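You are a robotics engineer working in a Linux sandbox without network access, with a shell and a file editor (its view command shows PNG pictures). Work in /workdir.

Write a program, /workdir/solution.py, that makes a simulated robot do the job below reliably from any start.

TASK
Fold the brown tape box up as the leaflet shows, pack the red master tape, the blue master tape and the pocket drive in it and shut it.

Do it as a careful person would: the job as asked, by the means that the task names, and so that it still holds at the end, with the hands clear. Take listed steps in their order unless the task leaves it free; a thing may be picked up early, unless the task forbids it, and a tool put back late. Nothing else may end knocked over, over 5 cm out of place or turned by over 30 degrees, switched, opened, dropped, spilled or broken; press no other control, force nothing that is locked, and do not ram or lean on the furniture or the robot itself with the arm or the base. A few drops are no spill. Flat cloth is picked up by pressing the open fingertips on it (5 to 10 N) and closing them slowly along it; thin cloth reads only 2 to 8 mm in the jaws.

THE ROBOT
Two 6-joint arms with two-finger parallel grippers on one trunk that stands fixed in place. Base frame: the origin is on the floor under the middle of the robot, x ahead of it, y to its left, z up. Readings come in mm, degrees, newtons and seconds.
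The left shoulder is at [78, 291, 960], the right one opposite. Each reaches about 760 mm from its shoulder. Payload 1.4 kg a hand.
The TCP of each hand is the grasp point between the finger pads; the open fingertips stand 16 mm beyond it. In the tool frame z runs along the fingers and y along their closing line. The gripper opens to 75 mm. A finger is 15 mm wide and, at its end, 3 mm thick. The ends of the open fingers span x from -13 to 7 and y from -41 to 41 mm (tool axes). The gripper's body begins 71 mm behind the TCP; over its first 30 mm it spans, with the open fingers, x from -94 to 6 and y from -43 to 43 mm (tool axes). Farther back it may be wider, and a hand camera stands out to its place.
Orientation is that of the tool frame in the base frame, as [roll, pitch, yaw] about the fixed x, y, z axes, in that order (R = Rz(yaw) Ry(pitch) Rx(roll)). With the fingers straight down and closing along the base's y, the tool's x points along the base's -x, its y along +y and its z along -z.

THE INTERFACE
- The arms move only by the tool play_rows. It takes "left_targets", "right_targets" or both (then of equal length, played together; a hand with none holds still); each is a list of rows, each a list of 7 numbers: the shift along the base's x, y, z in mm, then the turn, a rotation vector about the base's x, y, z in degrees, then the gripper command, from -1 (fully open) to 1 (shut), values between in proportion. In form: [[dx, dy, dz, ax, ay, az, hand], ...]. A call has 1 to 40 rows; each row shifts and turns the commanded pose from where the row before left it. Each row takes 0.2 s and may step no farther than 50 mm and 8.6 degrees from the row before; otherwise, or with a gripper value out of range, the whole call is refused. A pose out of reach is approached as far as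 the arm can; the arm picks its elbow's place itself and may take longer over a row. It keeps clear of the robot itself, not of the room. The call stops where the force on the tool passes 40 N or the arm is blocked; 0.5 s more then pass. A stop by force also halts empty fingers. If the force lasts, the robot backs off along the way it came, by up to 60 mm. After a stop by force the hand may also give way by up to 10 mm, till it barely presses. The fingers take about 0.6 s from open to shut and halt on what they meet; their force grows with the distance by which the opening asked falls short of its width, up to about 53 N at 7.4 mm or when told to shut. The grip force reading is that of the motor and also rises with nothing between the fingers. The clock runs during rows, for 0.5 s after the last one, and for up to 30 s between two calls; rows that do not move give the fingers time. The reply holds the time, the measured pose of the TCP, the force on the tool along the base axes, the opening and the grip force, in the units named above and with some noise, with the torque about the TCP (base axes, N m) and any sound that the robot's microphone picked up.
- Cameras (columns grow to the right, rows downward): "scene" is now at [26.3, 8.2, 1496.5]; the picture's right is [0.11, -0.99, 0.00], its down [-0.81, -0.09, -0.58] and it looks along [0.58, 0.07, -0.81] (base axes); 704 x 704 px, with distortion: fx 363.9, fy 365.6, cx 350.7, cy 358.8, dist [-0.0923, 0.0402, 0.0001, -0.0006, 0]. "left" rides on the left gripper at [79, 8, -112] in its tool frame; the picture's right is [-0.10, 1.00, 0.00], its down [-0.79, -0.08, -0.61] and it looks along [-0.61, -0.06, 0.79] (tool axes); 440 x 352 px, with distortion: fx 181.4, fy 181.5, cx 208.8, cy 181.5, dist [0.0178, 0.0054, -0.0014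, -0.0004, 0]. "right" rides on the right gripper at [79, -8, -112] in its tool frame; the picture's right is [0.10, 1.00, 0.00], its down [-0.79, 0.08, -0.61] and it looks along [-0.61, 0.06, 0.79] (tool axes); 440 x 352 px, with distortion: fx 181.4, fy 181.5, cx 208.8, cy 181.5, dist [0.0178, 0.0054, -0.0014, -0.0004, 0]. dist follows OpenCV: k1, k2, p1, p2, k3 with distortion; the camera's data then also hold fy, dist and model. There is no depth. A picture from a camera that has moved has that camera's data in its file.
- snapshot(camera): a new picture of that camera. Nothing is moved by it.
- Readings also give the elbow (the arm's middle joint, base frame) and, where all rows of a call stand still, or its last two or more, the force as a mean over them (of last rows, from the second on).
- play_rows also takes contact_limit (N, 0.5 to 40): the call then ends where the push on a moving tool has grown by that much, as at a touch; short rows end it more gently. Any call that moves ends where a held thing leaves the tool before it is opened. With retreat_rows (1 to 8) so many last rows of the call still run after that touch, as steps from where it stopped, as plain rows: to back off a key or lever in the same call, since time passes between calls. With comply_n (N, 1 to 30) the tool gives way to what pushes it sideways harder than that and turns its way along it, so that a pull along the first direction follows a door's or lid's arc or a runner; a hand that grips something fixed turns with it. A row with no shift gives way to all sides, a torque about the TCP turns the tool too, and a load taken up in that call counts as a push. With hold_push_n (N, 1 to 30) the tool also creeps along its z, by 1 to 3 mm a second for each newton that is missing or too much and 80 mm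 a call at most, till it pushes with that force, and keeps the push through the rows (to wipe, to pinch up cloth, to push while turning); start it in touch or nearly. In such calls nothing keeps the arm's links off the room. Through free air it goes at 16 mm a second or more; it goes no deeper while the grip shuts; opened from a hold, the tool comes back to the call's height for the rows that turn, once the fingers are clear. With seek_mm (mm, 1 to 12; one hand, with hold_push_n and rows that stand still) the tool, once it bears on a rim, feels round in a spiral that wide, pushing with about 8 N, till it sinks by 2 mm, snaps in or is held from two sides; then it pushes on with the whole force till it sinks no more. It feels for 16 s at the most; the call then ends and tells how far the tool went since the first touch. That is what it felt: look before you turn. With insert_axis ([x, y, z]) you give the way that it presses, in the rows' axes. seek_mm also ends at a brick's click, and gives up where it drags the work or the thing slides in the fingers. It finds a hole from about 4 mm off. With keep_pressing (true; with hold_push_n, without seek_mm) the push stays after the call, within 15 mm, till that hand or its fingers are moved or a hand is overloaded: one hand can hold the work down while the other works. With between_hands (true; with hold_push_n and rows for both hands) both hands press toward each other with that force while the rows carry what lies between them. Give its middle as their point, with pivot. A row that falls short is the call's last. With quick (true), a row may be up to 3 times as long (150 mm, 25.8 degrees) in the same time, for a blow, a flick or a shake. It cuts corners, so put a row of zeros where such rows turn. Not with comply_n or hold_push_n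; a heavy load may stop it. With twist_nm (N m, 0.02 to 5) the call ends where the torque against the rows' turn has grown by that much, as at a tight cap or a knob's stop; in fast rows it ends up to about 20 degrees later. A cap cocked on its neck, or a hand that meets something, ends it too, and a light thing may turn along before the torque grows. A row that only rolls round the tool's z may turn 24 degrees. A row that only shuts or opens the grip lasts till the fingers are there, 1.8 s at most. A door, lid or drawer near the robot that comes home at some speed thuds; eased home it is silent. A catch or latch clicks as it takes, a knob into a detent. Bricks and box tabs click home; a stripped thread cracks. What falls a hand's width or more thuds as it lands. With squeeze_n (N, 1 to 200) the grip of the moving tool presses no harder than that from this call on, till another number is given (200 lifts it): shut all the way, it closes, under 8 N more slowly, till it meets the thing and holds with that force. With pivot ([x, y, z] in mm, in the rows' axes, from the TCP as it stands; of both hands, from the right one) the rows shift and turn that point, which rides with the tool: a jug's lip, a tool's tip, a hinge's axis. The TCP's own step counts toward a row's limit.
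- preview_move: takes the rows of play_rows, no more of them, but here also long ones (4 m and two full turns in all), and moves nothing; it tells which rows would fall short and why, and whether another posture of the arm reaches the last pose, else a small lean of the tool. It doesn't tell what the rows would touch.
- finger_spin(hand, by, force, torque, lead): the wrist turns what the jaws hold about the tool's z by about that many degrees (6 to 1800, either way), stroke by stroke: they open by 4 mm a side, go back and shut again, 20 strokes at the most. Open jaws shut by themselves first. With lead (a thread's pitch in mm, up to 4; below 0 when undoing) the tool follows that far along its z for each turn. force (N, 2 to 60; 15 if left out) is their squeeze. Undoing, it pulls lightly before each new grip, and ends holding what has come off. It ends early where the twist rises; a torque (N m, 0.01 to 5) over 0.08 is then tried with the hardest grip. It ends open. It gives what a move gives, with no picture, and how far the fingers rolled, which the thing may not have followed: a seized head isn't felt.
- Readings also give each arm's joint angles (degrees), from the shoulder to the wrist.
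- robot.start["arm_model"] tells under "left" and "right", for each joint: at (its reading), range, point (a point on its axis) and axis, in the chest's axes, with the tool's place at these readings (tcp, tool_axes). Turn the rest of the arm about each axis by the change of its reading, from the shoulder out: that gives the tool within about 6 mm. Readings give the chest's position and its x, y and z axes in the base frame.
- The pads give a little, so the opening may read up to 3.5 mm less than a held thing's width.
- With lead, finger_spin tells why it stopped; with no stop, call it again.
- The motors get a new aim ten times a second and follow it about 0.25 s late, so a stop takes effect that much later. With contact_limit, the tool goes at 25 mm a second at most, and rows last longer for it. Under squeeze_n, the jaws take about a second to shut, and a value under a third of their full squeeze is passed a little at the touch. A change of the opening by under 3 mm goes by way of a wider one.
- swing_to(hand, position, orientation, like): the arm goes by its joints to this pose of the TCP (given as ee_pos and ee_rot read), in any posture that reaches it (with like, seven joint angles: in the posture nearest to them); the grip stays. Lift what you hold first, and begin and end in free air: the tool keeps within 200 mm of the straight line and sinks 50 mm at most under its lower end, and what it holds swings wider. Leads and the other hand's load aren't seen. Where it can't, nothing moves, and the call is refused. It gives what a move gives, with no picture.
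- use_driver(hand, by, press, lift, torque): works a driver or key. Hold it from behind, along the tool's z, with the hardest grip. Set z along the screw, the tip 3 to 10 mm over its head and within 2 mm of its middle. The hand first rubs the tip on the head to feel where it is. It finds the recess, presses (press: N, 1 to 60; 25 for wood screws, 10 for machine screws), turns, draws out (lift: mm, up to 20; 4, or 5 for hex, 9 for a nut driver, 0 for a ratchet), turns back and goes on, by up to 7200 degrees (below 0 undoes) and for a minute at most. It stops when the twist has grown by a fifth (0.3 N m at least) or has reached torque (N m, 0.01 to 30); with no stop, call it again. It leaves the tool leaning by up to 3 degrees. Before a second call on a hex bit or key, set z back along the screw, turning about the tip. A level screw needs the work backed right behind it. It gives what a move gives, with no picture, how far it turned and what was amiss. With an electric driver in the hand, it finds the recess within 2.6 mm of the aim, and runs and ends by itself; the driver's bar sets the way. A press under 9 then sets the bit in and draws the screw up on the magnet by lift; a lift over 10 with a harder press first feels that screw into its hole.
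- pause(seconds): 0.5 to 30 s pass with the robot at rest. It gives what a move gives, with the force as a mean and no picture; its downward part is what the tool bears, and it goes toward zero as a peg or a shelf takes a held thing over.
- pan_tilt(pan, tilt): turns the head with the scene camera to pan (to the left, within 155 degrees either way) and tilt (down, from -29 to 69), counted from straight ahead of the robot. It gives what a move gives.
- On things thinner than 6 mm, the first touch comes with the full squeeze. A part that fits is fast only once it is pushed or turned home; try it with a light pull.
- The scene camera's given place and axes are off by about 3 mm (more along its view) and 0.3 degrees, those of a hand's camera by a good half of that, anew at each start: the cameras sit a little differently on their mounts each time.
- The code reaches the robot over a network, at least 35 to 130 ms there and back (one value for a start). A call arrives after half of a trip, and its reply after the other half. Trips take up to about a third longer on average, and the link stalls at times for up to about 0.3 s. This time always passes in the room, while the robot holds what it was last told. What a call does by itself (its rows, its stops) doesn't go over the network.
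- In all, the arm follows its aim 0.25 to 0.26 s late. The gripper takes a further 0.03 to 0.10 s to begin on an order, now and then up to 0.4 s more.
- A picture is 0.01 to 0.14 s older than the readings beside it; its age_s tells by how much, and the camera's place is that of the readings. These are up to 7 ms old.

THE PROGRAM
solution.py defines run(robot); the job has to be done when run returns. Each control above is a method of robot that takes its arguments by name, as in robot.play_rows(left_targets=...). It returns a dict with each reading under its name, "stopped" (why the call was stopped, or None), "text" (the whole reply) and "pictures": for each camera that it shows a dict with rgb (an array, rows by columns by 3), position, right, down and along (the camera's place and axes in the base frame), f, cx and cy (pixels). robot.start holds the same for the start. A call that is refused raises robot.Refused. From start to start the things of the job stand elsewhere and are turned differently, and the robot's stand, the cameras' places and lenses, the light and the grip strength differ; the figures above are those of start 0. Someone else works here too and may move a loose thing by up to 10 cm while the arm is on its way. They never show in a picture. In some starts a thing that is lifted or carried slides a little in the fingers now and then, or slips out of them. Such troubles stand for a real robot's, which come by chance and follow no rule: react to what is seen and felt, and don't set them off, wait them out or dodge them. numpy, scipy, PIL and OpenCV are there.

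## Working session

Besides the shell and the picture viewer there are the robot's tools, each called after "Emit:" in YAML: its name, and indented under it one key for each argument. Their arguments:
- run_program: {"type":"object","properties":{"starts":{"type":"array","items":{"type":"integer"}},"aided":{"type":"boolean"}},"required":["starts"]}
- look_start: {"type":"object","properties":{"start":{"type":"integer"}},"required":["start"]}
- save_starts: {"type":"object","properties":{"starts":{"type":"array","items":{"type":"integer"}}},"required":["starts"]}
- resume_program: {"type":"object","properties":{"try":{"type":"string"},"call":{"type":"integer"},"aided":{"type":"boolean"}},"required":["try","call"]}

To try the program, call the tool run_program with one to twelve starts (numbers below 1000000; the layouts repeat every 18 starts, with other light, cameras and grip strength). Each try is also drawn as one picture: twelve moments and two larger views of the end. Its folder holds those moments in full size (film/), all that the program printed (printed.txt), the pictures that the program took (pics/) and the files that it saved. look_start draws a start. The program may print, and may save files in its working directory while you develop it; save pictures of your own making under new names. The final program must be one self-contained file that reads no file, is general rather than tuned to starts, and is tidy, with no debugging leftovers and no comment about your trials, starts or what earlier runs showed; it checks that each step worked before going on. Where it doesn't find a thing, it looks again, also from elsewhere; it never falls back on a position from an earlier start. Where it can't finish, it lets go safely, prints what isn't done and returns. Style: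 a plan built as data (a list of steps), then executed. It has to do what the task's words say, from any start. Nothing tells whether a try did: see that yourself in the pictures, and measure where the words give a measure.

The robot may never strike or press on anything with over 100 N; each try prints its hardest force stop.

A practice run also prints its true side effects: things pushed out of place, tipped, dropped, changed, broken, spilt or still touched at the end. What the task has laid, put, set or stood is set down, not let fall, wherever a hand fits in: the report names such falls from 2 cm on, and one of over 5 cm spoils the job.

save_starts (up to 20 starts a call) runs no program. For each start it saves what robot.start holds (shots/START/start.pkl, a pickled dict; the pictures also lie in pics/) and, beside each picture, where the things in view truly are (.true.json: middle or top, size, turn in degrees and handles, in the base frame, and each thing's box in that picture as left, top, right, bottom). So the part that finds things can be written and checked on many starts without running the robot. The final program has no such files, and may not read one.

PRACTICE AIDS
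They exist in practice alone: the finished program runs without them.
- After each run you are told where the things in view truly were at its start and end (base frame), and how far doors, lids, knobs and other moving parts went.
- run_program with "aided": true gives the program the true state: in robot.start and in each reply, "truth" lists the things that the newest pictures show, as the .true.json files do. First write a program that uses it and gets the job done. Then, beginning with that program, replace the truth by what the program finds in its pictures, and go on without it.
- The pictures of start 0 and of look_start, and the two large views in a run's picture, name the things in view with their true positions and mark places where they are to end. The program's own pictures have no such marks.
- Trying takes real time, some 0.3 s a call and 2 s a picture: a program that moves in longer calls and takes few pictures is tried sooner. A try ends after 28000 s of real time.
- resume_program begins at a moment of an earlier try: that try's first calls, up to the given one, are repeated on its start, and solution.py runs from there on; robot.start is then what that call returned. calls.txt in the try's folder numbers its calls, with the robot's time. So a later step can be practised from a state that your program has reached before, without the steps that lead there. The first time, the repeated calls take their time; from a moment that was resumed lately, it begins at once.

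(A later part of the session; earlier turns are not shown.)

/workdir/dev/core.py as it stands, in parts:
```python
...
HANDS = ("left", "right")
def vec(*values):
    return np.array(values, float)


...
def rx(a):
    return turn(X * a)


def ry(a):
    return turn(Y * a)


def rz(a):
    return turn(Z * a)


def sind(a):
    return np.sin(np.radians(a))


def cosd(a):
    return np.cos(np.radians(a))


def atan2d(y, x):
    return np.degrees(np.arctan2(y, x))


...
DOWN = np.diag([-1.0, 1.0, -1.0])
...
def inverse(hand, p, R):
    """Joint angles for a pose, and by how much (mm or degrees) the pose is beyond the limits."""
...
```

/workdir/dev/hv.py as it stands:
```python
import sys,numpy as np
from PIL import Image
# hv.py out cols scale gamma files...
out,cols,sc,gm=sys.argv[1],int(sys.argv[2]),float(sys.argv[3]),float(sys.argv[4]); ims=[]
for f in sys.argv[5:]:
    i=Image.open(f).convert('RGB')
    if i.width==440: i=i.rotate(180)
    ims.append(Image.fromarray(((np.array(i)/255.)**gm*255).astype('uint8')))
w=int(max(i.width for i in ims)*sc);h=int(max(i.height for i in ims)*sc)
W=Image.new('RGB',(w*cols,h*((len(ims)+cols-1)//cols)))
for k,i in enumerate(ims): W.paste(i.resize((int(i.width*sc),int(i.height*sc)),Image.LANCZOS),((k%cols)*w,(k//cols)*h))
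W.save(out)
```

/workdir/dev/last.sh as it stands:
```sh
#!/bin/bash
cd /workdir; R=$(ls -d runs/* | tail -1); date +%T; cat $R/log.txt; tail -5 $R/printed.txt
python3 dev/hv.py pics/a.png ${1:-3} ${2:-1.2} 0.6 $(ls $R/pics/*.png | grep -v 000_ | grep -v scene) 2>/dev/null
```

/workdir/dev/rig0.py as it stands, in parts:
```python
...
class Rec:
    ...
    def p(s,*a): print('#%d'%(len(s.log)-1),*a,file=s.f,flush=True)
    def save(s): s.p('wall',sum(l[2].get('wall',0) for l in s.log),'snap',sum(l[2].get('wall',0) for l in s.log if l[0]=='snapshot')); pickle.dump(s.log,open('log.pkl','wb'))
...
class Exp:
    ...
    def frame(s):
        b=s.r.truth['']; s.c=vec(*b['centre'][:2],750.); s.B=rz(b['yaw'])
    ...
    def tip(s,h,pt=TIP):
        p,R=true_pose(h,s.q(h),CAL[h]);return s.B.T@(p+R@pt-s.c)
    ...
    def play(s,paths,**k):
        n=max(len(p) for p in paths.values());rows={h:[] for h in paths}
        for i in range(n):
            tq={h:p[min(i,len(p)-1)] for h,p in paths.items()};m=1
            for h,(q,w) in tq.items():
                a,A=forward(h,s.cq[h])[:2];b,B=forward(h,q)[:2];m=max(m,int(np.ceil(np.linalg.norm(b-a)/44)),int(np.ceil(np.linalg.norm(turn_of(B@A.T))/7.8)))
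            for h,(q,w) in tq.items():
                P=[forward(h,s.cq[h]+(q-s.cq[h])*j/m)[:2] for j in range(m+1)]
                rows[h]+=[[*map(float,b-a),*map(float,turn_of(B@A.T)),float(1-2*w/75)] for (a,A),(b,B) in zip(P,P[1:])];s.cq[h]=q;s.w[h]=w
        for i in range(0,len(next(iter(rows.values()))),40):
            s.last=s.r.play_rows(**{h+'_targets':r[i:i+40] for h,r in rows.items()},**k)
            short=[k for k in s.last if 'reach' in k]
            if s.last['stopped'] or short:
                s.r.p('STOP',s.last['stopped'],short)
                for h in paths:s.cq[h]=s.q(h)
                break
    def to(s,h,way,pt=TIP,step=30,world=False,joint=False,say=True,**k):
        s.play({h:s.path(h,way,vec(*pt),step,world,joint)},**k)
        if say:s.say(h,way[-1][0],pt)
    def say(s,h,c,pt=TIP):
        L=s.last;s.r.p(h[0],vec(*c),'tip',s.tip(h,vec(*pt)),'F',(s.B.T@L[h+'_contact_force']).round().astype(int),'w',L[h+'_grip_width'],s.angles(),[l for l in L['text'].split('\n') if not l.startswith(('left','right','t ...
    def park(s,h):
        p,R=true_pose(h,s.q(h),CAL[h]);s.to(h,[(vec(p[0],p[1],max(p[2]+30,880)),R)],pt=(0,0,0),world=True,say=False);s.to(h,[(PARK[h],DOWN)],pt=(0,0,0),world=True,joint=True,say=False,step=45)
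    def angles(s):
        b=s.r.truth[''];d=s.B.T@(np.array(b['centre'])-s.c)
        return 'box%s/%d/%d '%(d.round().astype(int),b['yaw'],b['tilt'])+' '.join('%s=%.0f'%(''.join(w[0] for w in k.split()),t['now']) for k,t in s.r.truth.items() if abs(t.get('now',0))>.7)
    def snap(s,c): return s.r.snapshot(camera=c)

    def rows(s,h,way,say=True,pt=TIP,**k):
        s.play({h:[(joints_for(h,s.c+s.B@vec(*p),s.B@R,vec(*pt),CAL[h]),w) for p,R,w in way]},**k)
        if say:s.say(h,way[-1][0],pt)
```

Emit:
run_program:
  starts: [14]
  aided: true

```text
start 14: the program ran to its end; ended at 28 s after 22 calls; force stops 0; side effects: tape box is still touched; picture: runs/011_start14/film.png
truly, at the start (base frame, mm): brown tape box middle [331.0, 69.0, 751.0], turned 7.0 degrees; master tape middle [359.0, -167.0, 760.0], turned -66.0 degrees; brown tape box inside top [331.0, 70.0, 753.0], turned 7.0 degrees; master tape middle [283.0, -289.0, 758.0], turned 136.0 degrees; pocket drive middle [508.0, -250.0, 760.0], turned 91.0 degrees; brown tape box left side middle [215.0, 54.0, 751.0], turned to -0.0 degrees (shut 90.0, open 0.0); brown tape box front wall middle [347.0, -53.0, 751.0], turned to -0.0 degrees (shut 90.0, open 0.0); brown tape box left front ear middle [231.0, -68.0, 751.0], turned to -0.0 degrees (shut 90.0, open 0.0); brown tape box back wall middle [316.0, 190.0, 751.0], turned to 0.0 degrees (shut 90.0, open 0.0); brown tape box left back ear middle [200.0, 175.0, 751.0], turned to 0.0 degrees (shut 90.0, open 0.0); brown tape box wall top middle [350.0, -81.0, 751.0], turned to -0.0 degrees (shut 90.0, open 0.0); brown tape box right side middle [448.0, 83.0, 751.0], turned to -0.0 degrees (shut 90.0, open 0.0); brown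 tape box inner wall middle [354.0, -110.0, 751.0], turned to 0.0 degrees (shut 90.0, open 0.0); brown tape box right front ear middle [463.0, -38.0, 751.0], turned to -0.0 degrees (shut 90.0, open 0.0); brown tape box right back ear middle [432.0, 204.0, 751.0], turned to 0.0 degrees (shut 90.0, open 0.0); brown tape box lid middle [302.0, 306.0, 751.0], turned to 0.0 degrees (shut 90.0, open 0.0)
truly, at the end (base frame, mm): brown tape box middle [343.0, 69.0, 751.0], turned 7.0 degrees; master tape middle [364.0, -168.0, 760.0], turned -70.0 degrees; brown tape box inside top [342.0, 70.0, 753.0], turned 7.0 degrees; master tape middle [283.0, -289.0, 758.0], turned 136.0 degrees; pocket drive middle [508.0, -250.0, 760.0], turned 91.0 degrees; brown tape box right side middle [459.0, 82.0, 752.0], turned to 0.1 degrees (shut 90.0, open 0.0); brown tape box right back ear middle [445.0, 203.0, 752.0], turned to 0.1 degrees (shut 90.0, open 0.0); brown tape box right front ear middle [473.0, -40.0, 752.0], turned to -0.0 degrees (shut 90.0, open 0.0); brown tape box back wall middle [329.0, 190.0, 751.0], turned to 0.0 degrees (shut 90.0, open 0.0); brown tape box front wall middle [357.0, -53.0, 752.0], turned to 0.0 degrees (shut 90.0, open 0.0); brown tape box wall top middle [360.0, -81.0, 752.0], turned to -0.0 degrees (shut 90.0, open 0.0); brown tape box left side middle [226.0, 55.0, 752.0], turned to 0.0 degrees (shut 90.0, open 0.0); brown tape box inner wall middle [363.0, -110.0, 752.0], turned to 0.0 degrees (shut 90.0, open 0.0); brown tape box left back ear middle [212.0, 176.0, 752.0], turned to 0.0 degrees (shut 90.0, open 0.0); brown tape box lid middle [315.0, 306.0, 752.0], turned to -0.0 degrees (shut 90.0, open 0.0); brown tape box left front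 ear middle [240.0, -66.0, 752.0], turned to -0.0 degrees (shut 90.0, open 0.0)
truly, parts that move: brown tape box left side turns from 90 (shut) to 0 (open) degrees: -0 at the start, -0 to -0 on the way, 0 at the end; brown tape box front wall turns from 90 (shut) to 0 (open) degrees: -0 at the start, -0 to -0 on the way, 0 at the end; brown tape box left front ear turns from 90 (shut) to 0 (open) degrees: -0 at the start, -0 to -0 on the way, -0 at the end; brown tape box back wall turns from 90 (shut) to 0 (open) degrees: 0 at the start, 0 to 0.1 on the way, 0 at the end; brown tape box left back ear turns from 90 (shut) to 0 (open) degrees: 0 at the start, 0 to 0 on the way, 0 at the end; brown tape box wall top turns from 90 (shut) to 0 (open) degrees: -0 at the start, -0 to -0 on the way, -0 at the end; brown tape box right side turns from 90 (shut) to 0 (open) degrees: -0 at the start, -0 to 0.1 on the way, 0.1 at the end; brown tape box inner wall turns from 90 (shut) to 0 (open) degrees: 0 at the start, 0 to 0 on the way, 0 at the end
```

```bash
cd /workdir; dev/last.sh
```

```text
03:36:24
#7 l [111.4  20.    7.4] tip [111.   17.9  11.8] F [0 0 1] w 75.1 box[0 0 1]/7/0  
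#7    in [73.5 17.9 14.2] out [148.5  17.9   9.4] grip 0.0
#8 l [111.4  20.  -16.6] tip [111.6  18.8  -1.3] F [-2  1  6] w 74.9 box[0 0 1]/7/0  
#8    in [74.2 18.7  1.1] out [149.   18.9  -3.6] grip 0.1
#9 l [109.4  20.  -16.3] tip [113.8  17.5  -1. ] F [0 0 6] w 66.6 box[0 0 1]/7/0  
#9    in [80.5 17.3  0.9] out [147.   17.6  -2.9] grip 0.1
#11 l [110.4  20.  -13.3] tip [113.3  16.6   1.6] F [ 0 -1  7] w 62.7 box[0 0 1]/7/0  
#11    in [81.9 16.7  0.7] out [144.6  16.5   2.6] grip 0.1
#12 l [111.1  20.  -11.1] tip [112.6  17.1   3.7] F [-2  0  7] w 60.5 box[1 0 1]/7/0  
#12    in [82.5 17.1  0.7] out [142.7  17.2   6.8] grip 0.2
#13 l [111.6  20.   -8.9] tip [112.   18.3   6.4] F [ 0 -1  7] w 57.7 box[1 0 1]/7/0  
#13    in [83.6 18.2  1.3] out [140.4  18.4  11.4] grip 0.0
#14 l [111.1  20.   -6. ] tip [112.2  18.7  10.1] F [-1 -1  9] w 56.1 box[2 0 1]/7/0  
#14    in [85.4 18.9  2.1] out [139.1  18.6  18.2] grip 0.0
#15 l [110.1  20.   -2.8] tip [111.5  18.   14.6] F [-3  0 10] w 55.2 box[3 0 1]/7/0  
#15    in [86.4 18.4  3.1] out [136.6  17.6  26.1] grip 0.1
#16 l [108.6  20.    0.1] tip [112.5  17.4  18.9] F [-2  0  7] w 53.8 box[ 7 -1  1]/7/0  
#16    in [90.1 17.7  3.9] out [134.8  17.   33.9] grip 0.1
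#17 l [106.8  20.    2.7] tip [114.1  15.8  22.2] F [-4  0  9] w 51.1 box[11 -1  1]/7/0  
#17    in [95.5 15.9  4.7] out [132.7  15.8  39.7] grip 0.1
#18 l [104.6  20.    5. ] tip [116.8  13.5  26.3] F [ 1 -1  6] w 50.6 box[12 -1  1]/7/0  
#18    in [101.5  12.6   6.1] out [132.1  14.4  46.4] grip 0.1
#20 l [112.7  20.   14.2] tip [124.8  14.5  36.3] F [0 0 5] w 74.6 box[12 -1  1]/7/0  
#20    in [102.8  13.5   6.2] out [146.7  15.6  66.5] grip 0.0
#21 box[12 -1  1]/7/0 
#22 wall 40.20926594734192 snap 7.363747596740723
```

```bash
cd /workdir; python3 - <<'E'
from PIL import Image
import glob,numpy as np
fs=sorted(glob.glob('runs/011*/pics/*left.png'))[1:]
ims=[Image.open(f).convert('RGB').rotate(180).crop((100,60,360,240)).resize((780,540),Image.LANCZOS) for f in fs[:2]]
W=Image.new('RGB',(1560,540));[W.paste(i,(780*k,0)) for k,i in enumerate(ims)]
Image.fromarray(((np.array(W)/255.)**.6*255).astype('uint8')).save('pics/a.png')
E
```

```text
(no output)
```

View /workdir/pics/a.png

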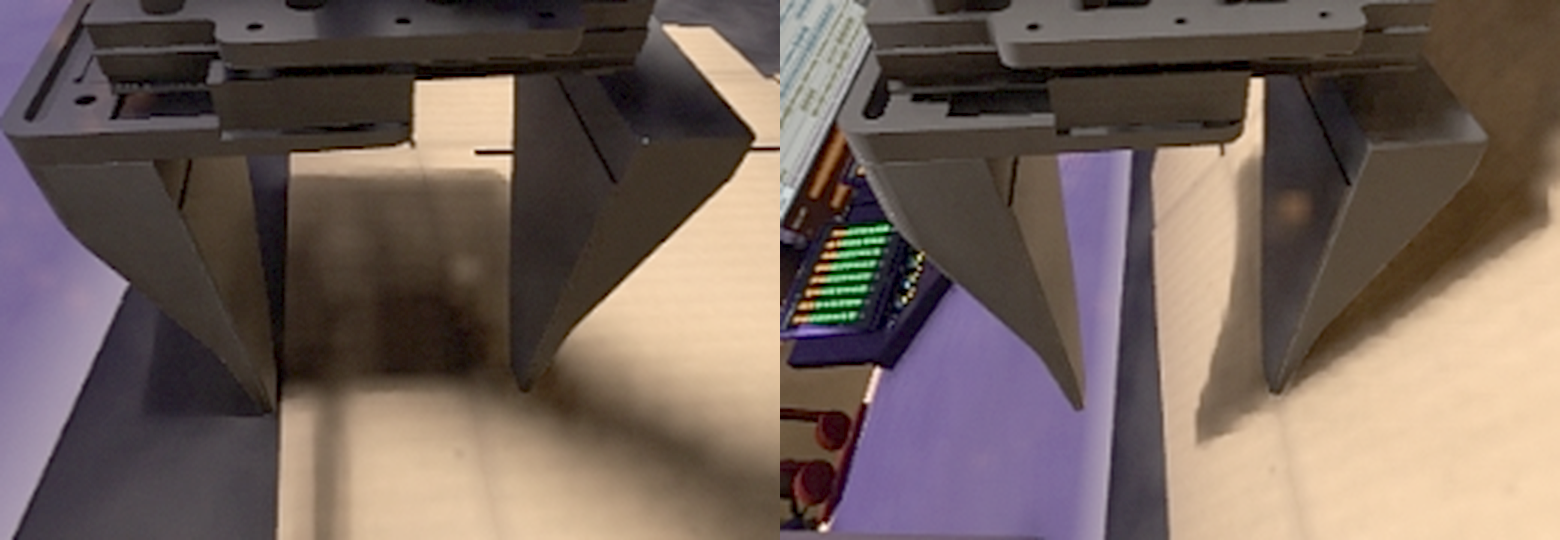

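```bash
cd /workdir/dev; cat > e7.py <<'E'
def main(robot):
    A=Exp(robot)
    for h in HANDS: A.park(h)
    A.snap('scene')
    R0=rz(-90)@DOWN
    def pose(s,tilt,w,z,y=20):
        R=ry(tilt)@R0
        return (vec(s,y,z)+R@Y*w/2,R,w)
    def go(way):
        A.rows('left',way,say=False);w=A.last['left_grip_width'];A.r.p('in',A.tip('left',vec(0,-w/2,16)),'out',A.tip('left',vec(0,w/2,16)),'w',w,'%.0f'%way[-1][2],'grip',A.last['left_grasp_force'],'F',(A.B.T@A.last['left_contact_force']).round().astype(int),A.angles())
    for trial,(t0,Z0) in enumerate(((3,-18),(1,-28))):
        A.frame()
        A.to('left',[pose(72,t0,75,50)],joint=True,say=False)
        A.to('left',[pose(72,t0,75,10)],say=False)
        go([pose(72,t0,75,z) for z in(0,-8,Z0)])
        go([pose(76,t0,67,Z0)]*2)
        go([pose(79,t0,61,Z0)]*2)
        for a,s in ((3,82),(7,85),(12,87),(18,88),(26,88),(36,88),(46,88),(54,88)):
            E=vec(91.5+51.5*cosd(a)-s,51.5*sind(a)-3);w=np.linalg.norm(E)-1-(3 if a<20 else 0)
            go([pose(s-3,-atan2d(E[1],E[0]),w,Z0)])
            if a==12:A.snap('left')
        A.snap('left')
        t=-atan2d(E[1],E[0])
        go([pose(s-6,t,75,-8)]*3)
        A.r.pause(seconds=3);A.r.p(A.angles())
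        A.to('left',[pose(70,t,75,60)],say=False)
        A.snap('scene')
        if A.r.truth['right side']['now']>5:break
E
cat core.py rig0.py e7.py > ../solution.py
```

```text
(no output)
```

Emit:
run_program:
  starts: [14]
  aided: true

```text
start 14: the program ran to its end; ended at 53 s after 43 calls; force stops 0; side effects: none; picture: runs/012_start14/film.png
truly, at the start (base frame, mm): brown tape box middle [331.0, 69.0, 751.0], turned 7.0 degrees; master tape middle [359.0, -167.0, 760.0], turned -66.0 degrees; brown tape box inside top [331.0, 70.0, 753.0], turned 7.0 degrees; master tape middle [283.0, -289.0, 758.0], turned 136.0 degrees; pocket drive middle [508.0, -250.0, 760.0], turned 91.0 degrees; brown tape box left side middle [215.0, 54.0, 751.0], turned to -0.0 degrees (shut 90.0, open 0.0); brown tape box front wall middle [347.0, -53.0, 751.0], turned to -0.0 degrees (shut 90.0, open 0.0); brown tape box left front ear middle [231.0, -68.0, 751.0], turned to -0.0 degrees (shut 90.0, open 0.0); brown tape box back wall middle [316.0, 190.0, 751.0], turned to 0.0 degrees (shut 90.0, open 0.0); brown tape box left back ear middle [200.0, 175.0, 751.0], turned to 0.0 degrees (shut 90.0, open 0.0); brown tape box wall top middle [350.0, -81.0, 751.0], turned to -0.0 degrees (shut 90.0, open 0.0); brown tape box right side middle [448.0, 83.0, 751.0], turned to -0.0 degrees (shut 90.0, open 0.0); brown tape box inner wall middle [354.0, -110.0, 751.0], turned to 0.0 degrees (shut 90.0, open 0.0); brown tape box right front ear middle [463.0, -38.0, 751.0], turned to -0.0 degrees (shut 90.0, open 0.0); brown tape box right back ear middle [432.0, 204.0, 751.0], turned to 0.0 degrees (shut 90.0, open 0.0); brown tape box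 lid middle [302.0, 306.0, 751.0], turned to 0.0 degrees (shut 90.0, open 0.0)
truly, at the end (base frame, mm): brown tape box middle [337.0, 68.0, 751.0], turned 6.0 degrees; master tape middle [364.0, -170.0, 760.0], turned -68.0 degrees; brown tape box inside top [337.0, 70.0, 753.0], turned 6.0 degrees; master tape middle [283.0, -289.0, 758.0], turned 136.0 degrees; pocket drive middle [508.0, -250.0, 760.0], turned 91.0 degrees; brown tape box right side middle [453.0, 82.0, 752.0], turned to 0.7 degrees (shut 90.0, open 0.0); brown tape box right back ear middle [439.0, 203.0, 752.0], turned to 0.2 degrees (shut 90.0, open 0.0); brown tape box back wall middle [323.0, 190.0, 751.0], turned to 0.0 degrees (shut 90.0, open 0.0); brown tape box right front ear middle [467.0, -40.0, 752.0], turned to 0.2 degrees (shut 90.0, open 0.0); brown tape box front wall middle [350.0, -53.0, 752.0], turned to 0.0 degrees (shut 90.0, open 0.0); brown tape box wall top middle [354.0, -82.0, 752.0], turned to -0.0 degrees (shut 90.0, open 0.0); brown tape box left side middle [220.0, 55.0, 752.0], turned to 0.2 degrees (shut 90.0, open 0.0); brown tape box inner wall middle [357.0, -110.0, 751.0], turned to 0.0 degrees (shut 90.0, open 0.0); brown tape box left back ear middle [207.0, 176.0, 752.0], turned to 0.1 degrees (shut 90.0, open 0.0); brown tape box lid middle [310.0, 306.0, 751.0], turned to -0.0 degrees (shut 90.0, open 0.0); brown tape box left front ear middle [234.0, -67.0, 752.0], turned to 0.1 degrees (shut 90.0, open 0.0)
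truly, parts that move: brown tape box left side turns from 90 (shut) to 0 (open) degrees: -0 at the start, -0 to 0.2 on the way, 0.2 at the end; brown tape box front wall turns from 90 (shut) to 0 (open) degrees: -0 at the start, -0 to -0 on the way, 0 at the end; brown tape box left front ear turns from 90 (shut) to 0 (open) degrees: -0 at the start, -0 to 0.1 on the way, 0.1 at the end; brown tape box back wall turns from 90 (shut) to 0 (open) degrees: 0 at the start, 0 to 0.1 on the way, 0 at the end; brown tape box left back ear turns from 90 (shut) to 0 (open) degrees: 0 at the start, 0 to 0.1 on the way, 0.1 at the end; brown tape box wall top turns from 90 (shut) to 0 (open) degrees: -0 at the start, -0.1 to -0 on the way, -0 at the end; brown tape box right side turns from 90 (shut) to 0 (open) degrees: -0 at the start, -0 to 3.5 on the way, 0.7 at the end; brown tape box inner wall turns from 90 (shut) to 0 (open) degrees: 0 at the start, 0 to 0 on the way, 0 at the end
```

```bash
cd /workdir; dev/last.sh
```

```text
03:38:48
#8 in [72.2 17.8 -0.1] out [146.8  18.1  -3.4] w 74.6 75 grip 0.0 F [-1  0  8] box[0 0 1]/7/0 
#9 in [77.4 17.1 -0.2] out [144.3  17.4  -2.9] w 66.9 67 grip 2.1 F [-1  1  4] box[0 0 1]/7/0 
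#10 in [81.9 16.5 -0. ] out [143.1  16.7  -2.4] w 61.2 61 grip 0.3 F [ 0 -1  7] box[-1 -1  1]/7/0 rs=1
#11 in [83.5 15.1 -0. ] out [141.1  15.1   0.4] w 57.6 57 grip 2.6 F [ 1 -1  8] box[-2 -1  1]/7/0 rs=4
#12 in [86.2 15.7  0.7] out [139.8  15.9   4.6] w 53.7 54 grip 0.0 F [ 1 -1 10] box[-3 -1  1]/7/0 rs=1
#13 in [86.8 16.7  0.6] out [137.9  16.6   8.1] w 51.6 51 grip 0.1 F [ 1 -1  9] box[-2 -1  1]/7/0 rs=1
#15 in [88.5 17.2  1.3] out [136.5  17.1  13.5] w 49.5 50 grip 0.0 F [-2  0 10] box[-1 -1  1]/7/0 rs=1
#16 in [88.3 16.9  2.4] out [136.7  16.5  22.4] w 52.4 52 grip 0.0 F [-3 -1 10] box[-1 -1  1]/7/0 rs=1
#17 in [89.9 17.1  3.2] out [134.   16.2  32. ] w 52.7 52 grip 0.1 F [-3  1  8] box[ 1 -1  1]/7/0 rs=1
#18 in [95.2 14.9  5. ] out [131.3  15.3  40.3] w 50.4 51 grip 0.0 F [-2  1  7] box[ 6 -2  1]/6/0 rs=1
#19 in [99.3 12.3  6.1] out [129.1  14.   46.4] w 50.2 50 grip 0.0 F [-2  0  8] box[ 6 -1  1]/6/0 rs=1
#21 in [95.8 12.6  6.3] out [141.2  14.6  65.7] w 74.8 75 grip 0.0 F [ 2 -1  2] box[ 4 -1  1]/7/0 rs=1
#22 box[ 4 -1  1]/7/0 rs=1
#27 in [72.6 17.9 -1.4] out [147.5  17.8  -1.9] w 74.9 75 grip 0.0 F [ 0  0 11] box[0 0 1]/7/0 rs=1
#28 in [76.  17.7 -1.4] out [144.   17.4  -1.9] w 68.0 67 grip 4.4 F [ 0  0 12] box[1 0 1]/7/0 rs=1
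#29 in [80.5 17.  -1.5] out [142.1  16.7  -1.8] w 61.6 61 grip 4.8 F [ 0  1 10] box[-1  0  1]/7/0 rs=1
#30 in [84.  16.1 -1.2] out [141.2  15.9  -0.6] w 57.2 57 grip 1.3 F [ 0 -1 12] box[-2 -1  1]/7/0 rs=1
#31 in [86.3 16.7 -0.6] out [140.1  16.7   3.3] w 53.9 54 grip 0.1 F [ 0 -2 13] box[-2 -1  1]/7/0 rs=1
#32 in [86.9 17.  -0.2] out [137.6  16.8   7.3] w 51.2 51 grip 0.0 F [-2 -1 14] box[-2 -1  1]/7/0 rs=1
#34 in [87.4 17.2  0.4] out [135.9  16.7  12.8] w 50.1 50 grip 0.1 F [-2 -1 14] box[-1 -1  1]/7/0 rs=1
#35 in [89.1 17.2  1. ] out [137.6  16.3  21.6] w 52.7 52 grip 0.1 F [-4  0 13] box[ 1 -1  1]/7/0 rs=1
#36 in [94.4 15.8  2.3] out [136.6  14.8  31.6] w 51.4 52 grip 0.1 F [-6  0 14] box[ 6 -2  1]/7/0 rs=1
#37 in [104.1   9.5   4.3] out [139.   10.9  41.8] w 51.3 51 grip 0.0 F [1 1 6] box[12 -2  1]/6/0 rs=1
#38 in [105.    8.4   5.1] out [133.2  10.7  46.3] w 50.0 50 grip 0.1 F [-1 -1  9] box[12 -2  1]/6/0 
#40 in [97.2 10.1  6.4] out [141.9  12.7  66.1] w 74.6 75 grip 0.2 F [ 2 -1  3] box[ 6 -2  1]/6/0 
#41 box[ 6 -2  1]/6/0 
#43 wall 78.099196434021 snap 13.226989984512329
```

```bash
cd /workdir/dev; cat > t.py <<'E'
exec(open('core.py').read())
np.set_printoptions(suppress=True,precision=0,linewidth=200)
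B=rz(7);c=vec(331,69,750)
for lam in (10,25,40,55):
  for side in (0,20,40):
    for yaw in (90,-90):
        R=B@ry(lam)@rx(side)@rz(yaw)@DOWN
        k=np.sign((R@Y)[0]);pt=vec(0,k*37.5,16)
        q,e=inverse('right',c+B@vec(148,-50,0)-R@pt,R);print(lam,side,yaw,q,round(e))
E
python3 t.py
```

```text
10 0 90 [ 43.  85.  14.  89.  84. -55.] 49
10 0 -90 [ 35.  75.  32.  81.  85. 117.] 3
10 20 90 [ 37.  74.  34.  70.  68. -58.] -10
10 20 -90 [ 29.  63.  63.  56.  68. 113.] -1
10 40 90 [ 31.  60.  66.  44.  50. -59.] -41
10 40 -90 [ 24.  62.  77.  37.  49. 112.] -3
25 0 90 [ 40.  86.  14. 101.  77. -60.] 111
25 0 -90 [ 32.  86.  14. 103.  80. 113.] 71
25 20 90 [ 34.  85.  14.  94.  61. -62.] 63
25 20 -90 [ 27.  88.  14.  95.  63. 110.] 22
25 40 90 [ 29.  87.  14.  85.  44. -61.] 19
25 40 -90 [ 23.  74.  52.  66.  45. 110.] -4
40 0 90 [ 38.  89.  14. 113.  71. -66.] 176
40 0 -90 [ 30.  89.  14. 115.  75. 108.] 140
40 20 90 [ 32.  88.  14. 107.  55. -67.] 135
40 20 -90 [ 26.  90.  14. 109.  59. 107.] 91
40 40 90 [ 27.  89.  14. 100.  39. -65.] 84
40 40 -90 [ 22.  94.  14. 101.  42. 107.] 38
55 0 90 [ 36.  92.  14. 125.  67. -72.] 237
55 0 -90 [ 29.  93.  14. 127.  72. 103.] 202
55 20 90 [ 31.  92.  14. 121.  51. -73.] 203
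55 20 -90 [ 25.  94.  14. 122.  56. 102.] 155
55 40 90 [ 26.  92.  14. 115.  36. -71.] 155
55 40 -90 [ 21.  96.  14. 116.  39. 103.] 100
```

```bash
cd /workdir/dev; cat > e8.py <<'E'
def main(robot):
    A=Exp(robot)
    for h in HANDS: A.park(h)
    A.snap('scene')
    R=rx(15)@DOWN
    A.to('right',[([0,-240,60],R,20)],joint=True,say=False)
    A.to('right',[([0,-240,20],R,20),([0,-240,4],R,20)],say=False)
    Rh=rx(-30)@DOWN
    A.to('left',[([0,-20,70],Rh,0)],joint=True,say=False);A.to('left',[([0,-20,8],Rh,0)],say=False);A.to('left',[([0,-14,-35],Rh,0)])
    A.to('right',[([0,-340,4],R,20),([0,-340,60],R,20)],say=False)
    A.snap('scene');A.frame()
    pt=(0,-37.5,16)
    for lam in (0,12,25,45):
        R=rx(lam)@DOWN
        if lam==0:R=rx(4)@DOWN
        A.r.p('lam',lam)
        A.to('right',[([0,-216,40],R,75)],pt,say=False)
        A.to('right',[([0,-216,5],R,75),([0,-214,-7],R,75)],pt)
        for p in ([0,-195,-7],[0,-175,-7],[0,-175,2],[0,-175,8],[0,-175,16],[0,-172,26]):
            A.to('right',[(p,R)],pt,step=8)
        if A.r.truth['inner wall']['now']+A.r.truth['front wall']['now']>4: break
        A.to('right',[([0,-216,40],R,75)],pt,say=False);A.frame()
    A.snap('right')
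    A.to('right',[([0,-230,26],R,75)],pt)
E
cat core.py rig0.py e8.py > ../solution.py
```

```text
(no output)
```

Emit:
run_program:
  starts: [14]
  aided: true

```text
start 14: the program ran to its end; ended at 38 s after 31 calls; force stops 2, the hardest at 40 N; side effects: tape box is still touched; picture: runs/013_start14/film.png
truly, at the start (base frame, mm): brown tape box middle [331.0, 69.0, 751.0], turned 7.0 degrees; master tape middle [359.0, -167.0, 760.0], turned -66.0 degrees; brown tape box inside top [331.0, 70.0, 753.0], turned 7.0 degrees; master tape middle [283.0, -289.0, 758.0], turned 136.0 degrees; pocket drive middle [508.0, -250.0, 760.0], turned 91.0 degrees; brown tape box left side middle [215.0, 54.0, 751.0], turned to -0.0 degrees (shut 90.0, open 0.0); brown tape box front wall middle [347.0, -53.0, 751.0], turned to -0.0 degrees (shut 90.0, open 0.0); brown tape box left front ear middle [231.0, -68.0, 751.0], turned to -0.0 degrees (shut 90.0, open 0.0); brown tape box back wall middle [316.0, 190.0, 751.0], turned to 0.0 degrees (shut 90.0, open 0.0); brown tape box left back ear middle [200.0, 175.0, 751.0], turned to 0.0 degrees (shut 90.0, open 0.0); brown tape box wall top middle [350.0, -81.0, 751.0], turned to -0.0 degrees (shut 90.0, open 0.0); brown tape box right side middle [448.0, 83.0, 751.0], turned to -0.0 degrees (shut 90.0, open 0.0); brown tape box inner wall middle [354.0, -110.0, 751.0], turned to 0.0 degrees (shut 90.0, open 0.0); brown tape box right front ear middle [463.0, -38.0, 751.0], turned to -0.0 degrees (shut 90.0, open 0.0); brown tape box right back ear middle [432.0, 204.0, 751.0], turned to 0.0 degrees (shut 90.0, open 0.0); brown tape box lid middle [302.0, 306.0, 751.0], turned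 to 0.0 degrees (shut 90.0, open 0.0)
truly, at the end (base frame, mm): brown tape box middle [329.0, 92.0, 752.0], turned 6.0 degrees; master tape middle [370.0, -252.0, 758.0], turned -67.0 degrees; brown tape box inside top [329.0, 94.0, 753.0], turned 6.0 degrees; master tape middle [283.0, -289.0, 758.0], turned 136.0 degrees; pocket drive middle [508.0, -250.0, 760.0], turned 91.0 degrees; brown tape box inner wall middle [346.0, -87.0, 752.0], turned to 1.0 degrees (shut 90.0, open 0.0); brown tape box wall top middle [344.0, -58.0, 752.0], turned to 0.8 degrees (shut 90.0, open 0.0); brown tape box front wall middle [341.0, -30.0, 752.0], turned to -0.0 degrees (shut 90.0, open 0.0); brown tape box right side middle [446.0, 103.0, 752.0], turned to 0.1 degrees (shut 90.0, open 0.0); brown tape box left side middle [213.0, 81.0, 752.0], turned to 0.1 degrees (shut 90.0, open 0.0); brown tape box right front ear middle [457.0, -18.0, 752.0], turned to 0.0 degrees (shut 90.0, open 0.0); brown tape box left front ear middle [225.0, -41.0, 752.0], turned to 0.0 degrees (shut 90.0, open 0.0); brown tape box back wall middle [317.0, 214.0, 751.0], turned to 0.0 degrees (shut 90.0, open 0.0); brown tape box right back ear middle [434.0, 225.0, 752.0], turned to 0.2 degrees (shut 90.0, open 0.0); brown tape box left back ear middle [201.0, 202.0, 752.0], turned to 0.0 degrees (shut 90.0, open 0.0); brown tape box lid middle [306.0, 330.0, 751.0], turned to -0.0 degrees (shut 90.0, open 0.0)
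truly, parts that move: brown tape box left side turns from 90 (shut) to 0 (open) degrees: -0 at the start, -0 to 0.1 on the way, 0.1 at the end; brown tape box front wall turns from 90 (shut) to 0 (open) degrees: -0 at the start, -0.1 to 6.8 on the way, -0 at the end; brown tape box left front ear turns from 90 (shut) to 0 (open) degrees: -0 at the start, -0 to -0 on the way, 0 at the end; brown tape box back wall turns from 90 (shut) to 0 (open) degrees: 0 at the start, 0 to 0.1 on the way, 0 at the end; brown tape box left back ear turns from 90 (shut) to 0 (open) degrees: 0 at the start, 0 to 0 on the way, 0 at the end; brown tape box wall top turns from 90 (shut) to 0 (open) degrees: -0 at the start, -0.1 to 3.2 on the way, 0.8 at the end; brown tape box right side turns from 90 (shut) to 0 (open) degrees: -0 at the start, -0 to 0.1 on the way, 0.1 at the end; brown tape box inner wall turns from 90 (shut) to 0 (open) degrees: 0 at the start, -0.1 to 2.7 on the way, 1 at the end
```

```bash
cd /workdir; dev/last.sh
```

```text
03:41:50
#10 l [  0. -14. -35.] tip [ -0.9 -22.    1.9] F [-1 12 25] w 0.2 box[ 0 -1  1]/7/0  
#12 lam 0
#14 STOP stopped in row 3 (right hand): the force on the tool passed its limit at 40 N (the readings are from after the stop); the commanded pose is now the measured one []
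#14 r [   0. -214.   -7.] tip [   1.2 -213.3    2.2] F [2 0 1] w 75.3 box[1 0 1]/7/0  ['stops so far: 1, the hardest at 40 N', 'stopped in row 3 (right hand): the force on the tool passed its limit at 40 N (the readings are from after the stop); the commanded pose is now the measured one']
#15 r [   0. -195.   -7.] tip [   1.2 -204.9    1.4] F [ 0 -4  3] w 75.3 box[0 0 1]/7/0  ['stops so far: 1, the hardest at 40 N']
#16 r [   0. -175.   -7.] tip [   0.9 -197.     4. ] F [ 0 -5  6] w 75.2 box[0 2 1]/7/0 wt=2 iw=1 ['stops so far: 1, the hardest at 40 N']
#17 r [   0. -175.    2.] tip [   0.5 -194.7    4.9] F [ 0 -3  1] w 75.3 box[1 5 1]/7/0 wt=1 iw=1 ['stops so far: 1, the hardest at 40 N']
#18 r [   0. -175.    8.] tip [  -0.8 -191.9    7.1] F [ 1 -2 -1] w 75.3 box[0 7 1]/6/0 fw=1 wt=1 iw=1 ['stops so far: 1, the hardest at 40 N']
#19 r [   0. -175.   16.] tip [  -1.9 -190.6   10.8] F [ 0 -2 -1] w 75.3 box[0 9 1]/6/0 fw=3 wt=1 iw=1 ['stops so far: 1, the hardest at 40 N']
#20 r [   0. -172.   26.] tip [  -0.7 -175.6   22.7] F [0 0 0] w 75.3 box[ 0 10  1]/6/0 wt=1 iw=1 ['stops so far: 1, the hardest at 40 N']
#21 lam 12
#23 STOP stopped in row 3 (right hand): the force on the tool passed its limit at 40 N (the readings are from after the stop); the commanded pose is now the measured one []
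#23 r [   0. -214.   -7.] tip [   1.1 -214.9    2.6] F [0 0 2] w 75.2 box[0 0 1]/6/0 wt=1 iw=1 ['stops so far: 2, the hardest at 40 N', 'stopped in row 3 (right hand): the force on the tool passed its limit at 40 N (the readings are from after the stop); the commanded pose is now the measured one']
#24 r [   0. -195.   -7.] tip [   0.9 -212.3    1.7] F [-1 -5  6] w 75.3 box[0 0 1]/6/0 wt=1 iw=1 ['stops so far: 2, the hardest at 40 N']
#25 r [   0. -175.   -7.] tip [   0.1 -205.3    1.5] F [-1 -5  7] w 75.3 box[0 0 1]/6/0 wt=1 iw=1 ['stops so far: 2, the hardest at 40 N']
#26 r [   0. -175.    2.] tip [  -3.8 -188.2    2.6] F [ 0 -2  2] w 75.3 box[-1 11  1]/5/0 fw=1 wt=1 iw=1 ['stops so far: 2, the hardest at 40 N']
#27 r [   0. -175.    8.] tip [  -3.  -182.9    4.5] F [ 0 -1  0] w 75.3 box[-1 17  2]/5/0 fw=2 wt=1 iw=1 ['stops so far: 2, the hardest at 40 N']
#28 r [   0. -175.   16.] tip [  -2.8 -182.    10.8] F [ 2  0 -1] w 75.3 box[-1 18  2]/6/0 fw=4 wt=1 iw=1 ['stops so far: 2, the hardest at 40 N']
#29 r [   0. -172.   26.] tip [  -2.5 -179.6   20.5] F [-2 -1 -1] w 75.3 box[-1 19  2]/5/0 fw=7 wt=3 iw=3 ['stops so far: 2, the hardest at 40 N']
#31 r [   0. -230.   26.] tip [  -1.3 -228.1   23.7] F [ 2  1 -1] w 75.3 box[-1 19  2]/6/0 wt=1 iw=1 ['stops so far: 2, the hardest at 40 N']
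#31 wall 56.77501845359802 snap 5.215074300765991
```

```bash
cd /workdir/dev; cat > t.py <<'E'
import pickle,glob,numpy as np
np.set_printoptions(suppress=True,precision=1,linewidth=200)
L=pickle.load(open(glob.glob('../runs/013*')[0]+'/log.pkl','rb'))
for i,(n,k,o) in enumerate(L):
    if 'left_ee_pos' in o and i>7 and i%2==0:
        b=[t['centre'] for t in o['truth'] if t['name']=='brown tape box']
        print(i,n,o['time'],o['left_ee_pos'],o['left_ee_rot'],o['left_contact_force'],b)
E
python3 t.py
```

```text
8 play_rows 13.3 [329.9, 46.1, 843.2] [-147.0, 5.4, -174.4] [-0.9, 0.1, 0.6] [[331.0, 69.0, 752.0]]
10 play_rows 15.5 [327.0, 46.6, 770.2] [-142.1, 1.3, -175.1] [-2.6, 11.6, 24.6] [[331.0, 68.0, 751.0]]
14 play_rows 20.7 [327.3, 40.8, 776.0] [-139.2, 1.0, -175.9] [-0.4, -0.1, 0.6] [[334.0, 63.0, 751.0]]
16 play_rows 23.1 [328.4, 41.6, 774.9] [-139.7, 1.4, -175.6] [-0.5, 0.7, 2.5] [[333.0, 65.0, 751.0]]
18 play_rows 25.0 [328.4, 41.6, 774.9] [-139.7, 1.4, -175.6] [0.2, 1.3, 1.9] [[332.0, 70.0, 751.0]]
20 play_rows 27.0 [328.4, 41.5, 774.9] [-139.7, 1.4, -175.6] [0.7, 0.1, 1.1] [[332.0, 73.0, 751.0]]
22 play_rows 29.0 [328.4, 41.4, 774.9] [-139.7, 1.4, -175.7] [0.1, 0.7, 0.3] [[332.0, 73.0, 751.0]]
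24 play_rows 31.7 [328.6, 41.6, 775.4] [-139.6, 1.4, -175.6] [0.2, 0.3, 0.8] [[332.0, 73.0, 751.0]]
26 play_rows 34.0 [328.6, 41.6, 775.4] [-139.6, 1.4, -175.6] [-0.2, 0.6, -0.1] [[330.0, 84.0, 751.0]]
28 play_rows 35.8 [328.6, 41.6, 775.4] [-139.6, 1.4, -175.6] [-0.4, 0.2, -0.1] [[329.0, 91.0, 752.0]]
```

View /workdir/pics/a.png

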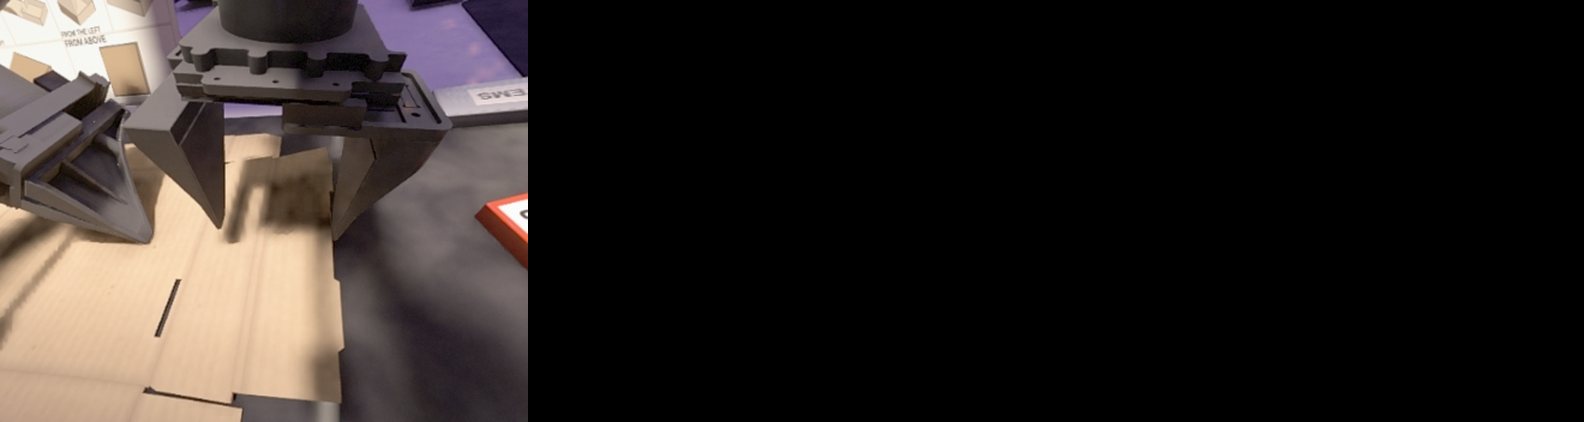

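```bash
cd /workdir/dev; python3 - <<'E'
s=open('rig0.py').read()
s=s.replace("for h in paths:s.cq[h]=s.q(h)","for h in HANDS:s.cq[h]=s.q(h)").replace(""",[l for l in L['text'].split('\\n') if not l.startswith(('left','right','time','chest','head'))] or '')""",""",[l[:80] for l in L['text'].split('\\n') if not l.startswith(('left','right','time','chest','head','stop'))] or '')""")
open('rig0.py','w').write(s)
E
cat > e9.py <<'E'
def main(robot):
    A=Exp(robot)
    for h in HANDS: A.park(h)
    A.snap('scene')
    Rh=rx(-35)@DOWN
    A.to('left',[([20,80,70],Rh,0)],joint=True,say=False);A.to('left',[([20,80,14],Rh,0)],say=False);A.to('left',[([20,84,-25],Rh,0)],step=8);A.frame()
    R=ry(10)@rx(25)@rz(90)@DOWN; pt=(0,-37.5,16)
    A.to('right',[([154,-50,70],R,75)],pt,joint=True,say=False)
    A.to('right',[([154,-50,16],R,75)],pt,say=False)
    for p in ([153,-50,-5],[120,-50,-5],[118,-50,8],[118,-50,20],[116,-50,32],[110,-50,38],[140,-50,38]): A.to('right',[(p,R)],pt,step=7)
    A.snap('right')
    if A.r.truth['right side']['now']<2: return
    A.to('right',[([140,-50,25],R)],pt,say=False)
    for x,z in ((105,33),(88,36),(70,36),(55,30),(48,20),(46,10)):
        A.to('right',[([x,-50,z],R)],pt,step=10)
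        A.to('right',[([x+30,-50,min(z+25,40)],R),([130,-50,36],R)],pt,step=20)
    A.r.pause(seconds=10);A.r.p(A.angles())
    A.r.pause(seconds=30);A.r.p(A.angles())
    A.snap('right')
E
cat core.py rig0.py e9.py > ../solution.py
```

```text
(no output)
```

Emit:
run_program:
  starts: [14]
  aided: true

```text
start 14: the program ran to its end; ended at 26 s after 18 calls; force stops 0; side effects: tape box is still touched; picture: runs/014_start14/film.png
truly, at the start (base frame, mm): brown tape box middle [331.0, 69.0, 751.0], turned 7.0 degrees; master tape middle [359.0, -167.0, 760.0], turned -66.0 degrees; brown tape box inside top [331.0, 70.0, 753.0], turned 7.0 degrees; master tape middle [283.0, -289.0, 758.0], turned 136.0 degrees; pocket drive middle [508.0, -250.0, 760.0], turned 91.0 degrees; brown tape box left side middle [215.0, 54.0, 751.0], turned to -0.0 degrees (shut 90.0, open 0.0); brown tape box front wall middle [347.0, -53.0, 751.0], turned to -0.0 degrees (shut 90.0, open 0.0); brown tape box left front ear middle [231.0, -68.0, 751.0], turned to -0.0 degrees (shut 90.0, open 0.0); brown tape box back wall middle [316.0, 190.0, 751.0], turned to 0.0 degrees (shut 90.0, open 0.0); brown tape box left back ear middle [200.0, 175.0, 751.0], turned to 0.0 degrees (shut 90.0, open 0.0); brown tape box wall top middle [350.0, -81.0, 751.0], turned to -0.0 degrees (shut 90.0, open 0.0); brown tape box right side middle [448.0, 83.0, 751.0], turned to -0.0 degrees (shut 90.0, open 0.0); brown tape box inner wall middle [354.0, -110.0, 751.0], turned to 0.0 degrees (shut 90.0, open 0.0); brown tape box right front ear middle [463.0, -38.0, 751.0], turned to -0.0 degrees (shut 90.0, open 0.0); brown tape box right back ear middle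 [432.0, 204.0, 751.0], turned to 0.0 degrees (shut 90.0, open 0.0); brown tape box lid middle [302.0, 306.0, 751.0], turned to 0.0 degrees (shut 90.0, open 0.0)
truly, at the end (base frame, mm): brown tape box middle [332.0, 59.0, 751.0], turned 6.0 degrees; master tape middle [357.0, -176.0, 760.0], turned -65.0 degrees; brown tape box inside top [332.0, 61.0, 753.0], turned 6.0 degrees; master tape middle [283.0, -289.0, 758.0], turned 136.0 degrees; pocket drive middle [508.0, -250.0, 760.0], turned 91.0 degrees; brown tape box back wall middle [319.0, 181.0, 751.0], turned to 0.1 degrees (shut 90.0, open 0.0); brown tape box right side middle [449.0, 71.0, 752.0], turned to 1.2 degrees (shut 90.0, open 0.0); brown tape box right front ear middle [462.0, -50.0, 752.0], turned to -0.0 degrees (shut 90.0, open 0.0); brown tape box right back ear middle [436.0, 193.0, 752.0], turned to 0.1 degrees (shut 90.0, open 0.0); brown tape box front wall middle [345.0, -63.0, 752.0], turned to -0.0 degrees (shut 90.0, open 0.0); brown tape box left back ear middle [203.0, 168.0, 752.0], turned to 0.2 degrees (shut 90.0, open 0.0); brown tape box lid middle [307.0, 297.0, 752.0], turned to -0.1 degrees (shut 90.0, open 0.0); brown tape box wall top middle [348.0, -91.0, 752.0], turned to -0.0 degrees (shut 90.0, open 0.0); brown tape box left side middle [216.0, 47.0, 752.0], turned to 0.2 degrees (shut 90.0, open 0.0); brown tape box inner wall middle [351.0, -120.0, 752.0], turned to 0.0 degrees (shut 90.0, open 0.0); brown tape box right lid wing middle [413.0, 312.0, 752.0], turned to 0.0 degrees (shut 90.0, open 0.0)
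truly, parts that move: brown tape box left side turns from 90 (shut) to 0 (open) degrees: -0 at the start, -0 to 0.2 on the way, 0.2 at the end; brown tape box front wall turns from 90 (shut) to 0 (open) degrees: -0 at the start, -0 to -0 on the way, -0 at the end; brown tape box left front ear turns from 90 (shut) to 0 (open) degrees: -0 at the start, -0 to -0 on the way, -0 at the end; brown tape box back wall turns from 90 (shut) to 0 (open) degrees: 0 at the start, 0 to 0.1 on the way, 0.1 at the end; brown tape box left back ear turns from 90 (shut) to 0 (open) degrees: 0 at the start, 0 to 0.2 on the way, 0.2 at the end; brown tape box wall top turns from 90 (shut) to 0 (open) degrees: -0 at the start, -0 to -0 on the way, -0 at the end; brown tape box right side turns from 90 (shut) to 0 (open) degrees: -0 at the start, -0 to 1.2 on the way, 1.2 at the end; brown tape box inner wall turns from 90 (shut) to 0 (open) degrees: 0 at the start, 0 to 0 on the way, 0 at the end
```

```bash
cd /workdir; dev/last.sh 2
```

```text
03:44:03
#8 l [ 20.  84. -25.] tip [21.4 73.7  2.1] F [-2  7 17] w 0.0 box[ 1 -8  1]/7/0  
#11 r [153. -50.  -5.] tip [155.8 -51.6   4.1] F [0 0 4] w 74.7 box[1 0 1]/7/0  
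#12 r [120. -50.  -5.] tip [143.5 -49.1   4.5] F [2 1 2] w 75.0 box[1 0 1]/7/0  
#13 r [118. -50.   8.] tip [138.2 -51.4   6.1] F [4 0 0] w 75.0 box[ 0 -1  1]/6/0 rs=1 
#14 r [118. -50.  20.] tip [121.4 -54.8  15.9] F [ 2  1 -1] w 75.0 box[-1 -2  1]/6/0 rs=1 
#15 r [116. -50.  32.] tip [117.  -54.3  26.8] F [1 0 0] w 75.0 box[-1 -2  1]/6/0 rs=1 
#16 r [110. -50.  38.] tip [111.3 -54.6  33.5] F [2 1 0] w 75.0 box[-1 -2  1]/6/0 rs=1 
#17 r [140. -50.  38.] tip [140.1 -51.4  39.2] F [-2  0  0] w 75.0 box[-1 -2  1]/6/0 rs=1 
#18 wall 40.08076000213623 snap 4.0680766105651855
```

```bash
cd /workdir/dev; cat > e10.py <<'E'
def main(robot):
    A=Exp(robot)
    for h in HANDS: A.park(h)
    A.snap('scene')
    ang=lambda:A.r.truth['right side']['now']
    def flatten():
        if ang()>.6:
            A.to('left',[([125,50,45],rz(-90)@DOWN,0)],say=False);A.to('left',[([125,50,14],rz(-90)@DOWN,0)],say=False,step=15);A.to('left',[([125,50,-6],rz(-90)@DOWN,0)],step=7,say=False);A.to('left',[([125,50,30],rz(-90)@DOWN,75)],say=False)
        A.frame()
    R0=rz(-90)@DOWN
    def pose(s,tilt,w,z,g=None,y=50):
        R=ry(tilt)@R0
        return (vec(s,y,z)+R@Y*w/2,R,w if g is None else g)
    def go(way,**k):
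        A.rows('left',way,say=False,**k);w=A.last['left_grip_width'];A.r.p('in',A.tip('left',vec(0,-w/2,16)),'out',A.tip('left',vec(0,w/2,16)),'w',w,'g',A.last['left_grasp_force'],'F',(A.B.T@A.last['left_contact_force']).round().astype(int),A.angles().split(' ')[0],ang())
    for trial,(Z0,sq) in enumerate(((-12,3),(-18,6),(-10,None),(-18,None))):
        A.r.p('trial',Z0,sq)
        A.to('left',[pose(72,3,75,50)],joint=trial==0,say=False,squeeze_n=200)
        A.to('left',[pose(72,3,75,10)],say=False)
        go([pose(72,3,75,z) for z in(3,-4,Z0)])
        if sq:
            go([pose(75,3,69,Z0),pose(77,3,64,Z0)])
            go([pose(77,3,64,Z0,0)]*2,squeeze_n=sq)
            if trial==0:A.snap('left')
            for t in (-3,-9,-15): go([pose(77,t+d,64,Z0,0) for d in(4,2,0)])
        else:
            go([pose(72+1.5*i,t,75-3.2*i,Z0) for i,t in enumerate((3,3,3,3,1,-3,-8,-14))][1:])
        A.snap('left')
        go([pose(77,-15,64,Z0,75)]*2,squeeze_n=200)
        A.to('left',[pose(72,-10,75,40)],say=False)
        flatten()
    # two-handed
    Rh=rx(35)@DOWN
    A.to('right',[([20,-70,70],Rh,0)],joint=True,say=False);A.to('right',[([20,-70,14],Rh,0)],say=False);A.to('right',[([20,-76,-15],Rh,0)],step=8);A.frame()
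    pt=(0,37.5,16)
    for lam,pre in ((8,8),(8,16),(8,28),(0,16)):
        R=ry(lam)@R0 if lam else ry(3)@R0;A.r.p('lam',lam,pre)
        A.to('left',[([152,50,30],R,75)],pt,say=False)
        A.to('left',[([152,50,8],R,75),([150,50,-9],R,75)],pt,step=7,say=False)
        for p in ([143-pre,50,-9],[143-pre,50,4],[141-pre,50,14]): A.to('left',[(p,R)],pt,step=5)
        A.to('left',[([160,50,14],R),([160,50,40],R)],pt,say=False)
        flatten()
E
cat core.py rig0.py e10.py > ../solution.py
```

```text
(no output)
```

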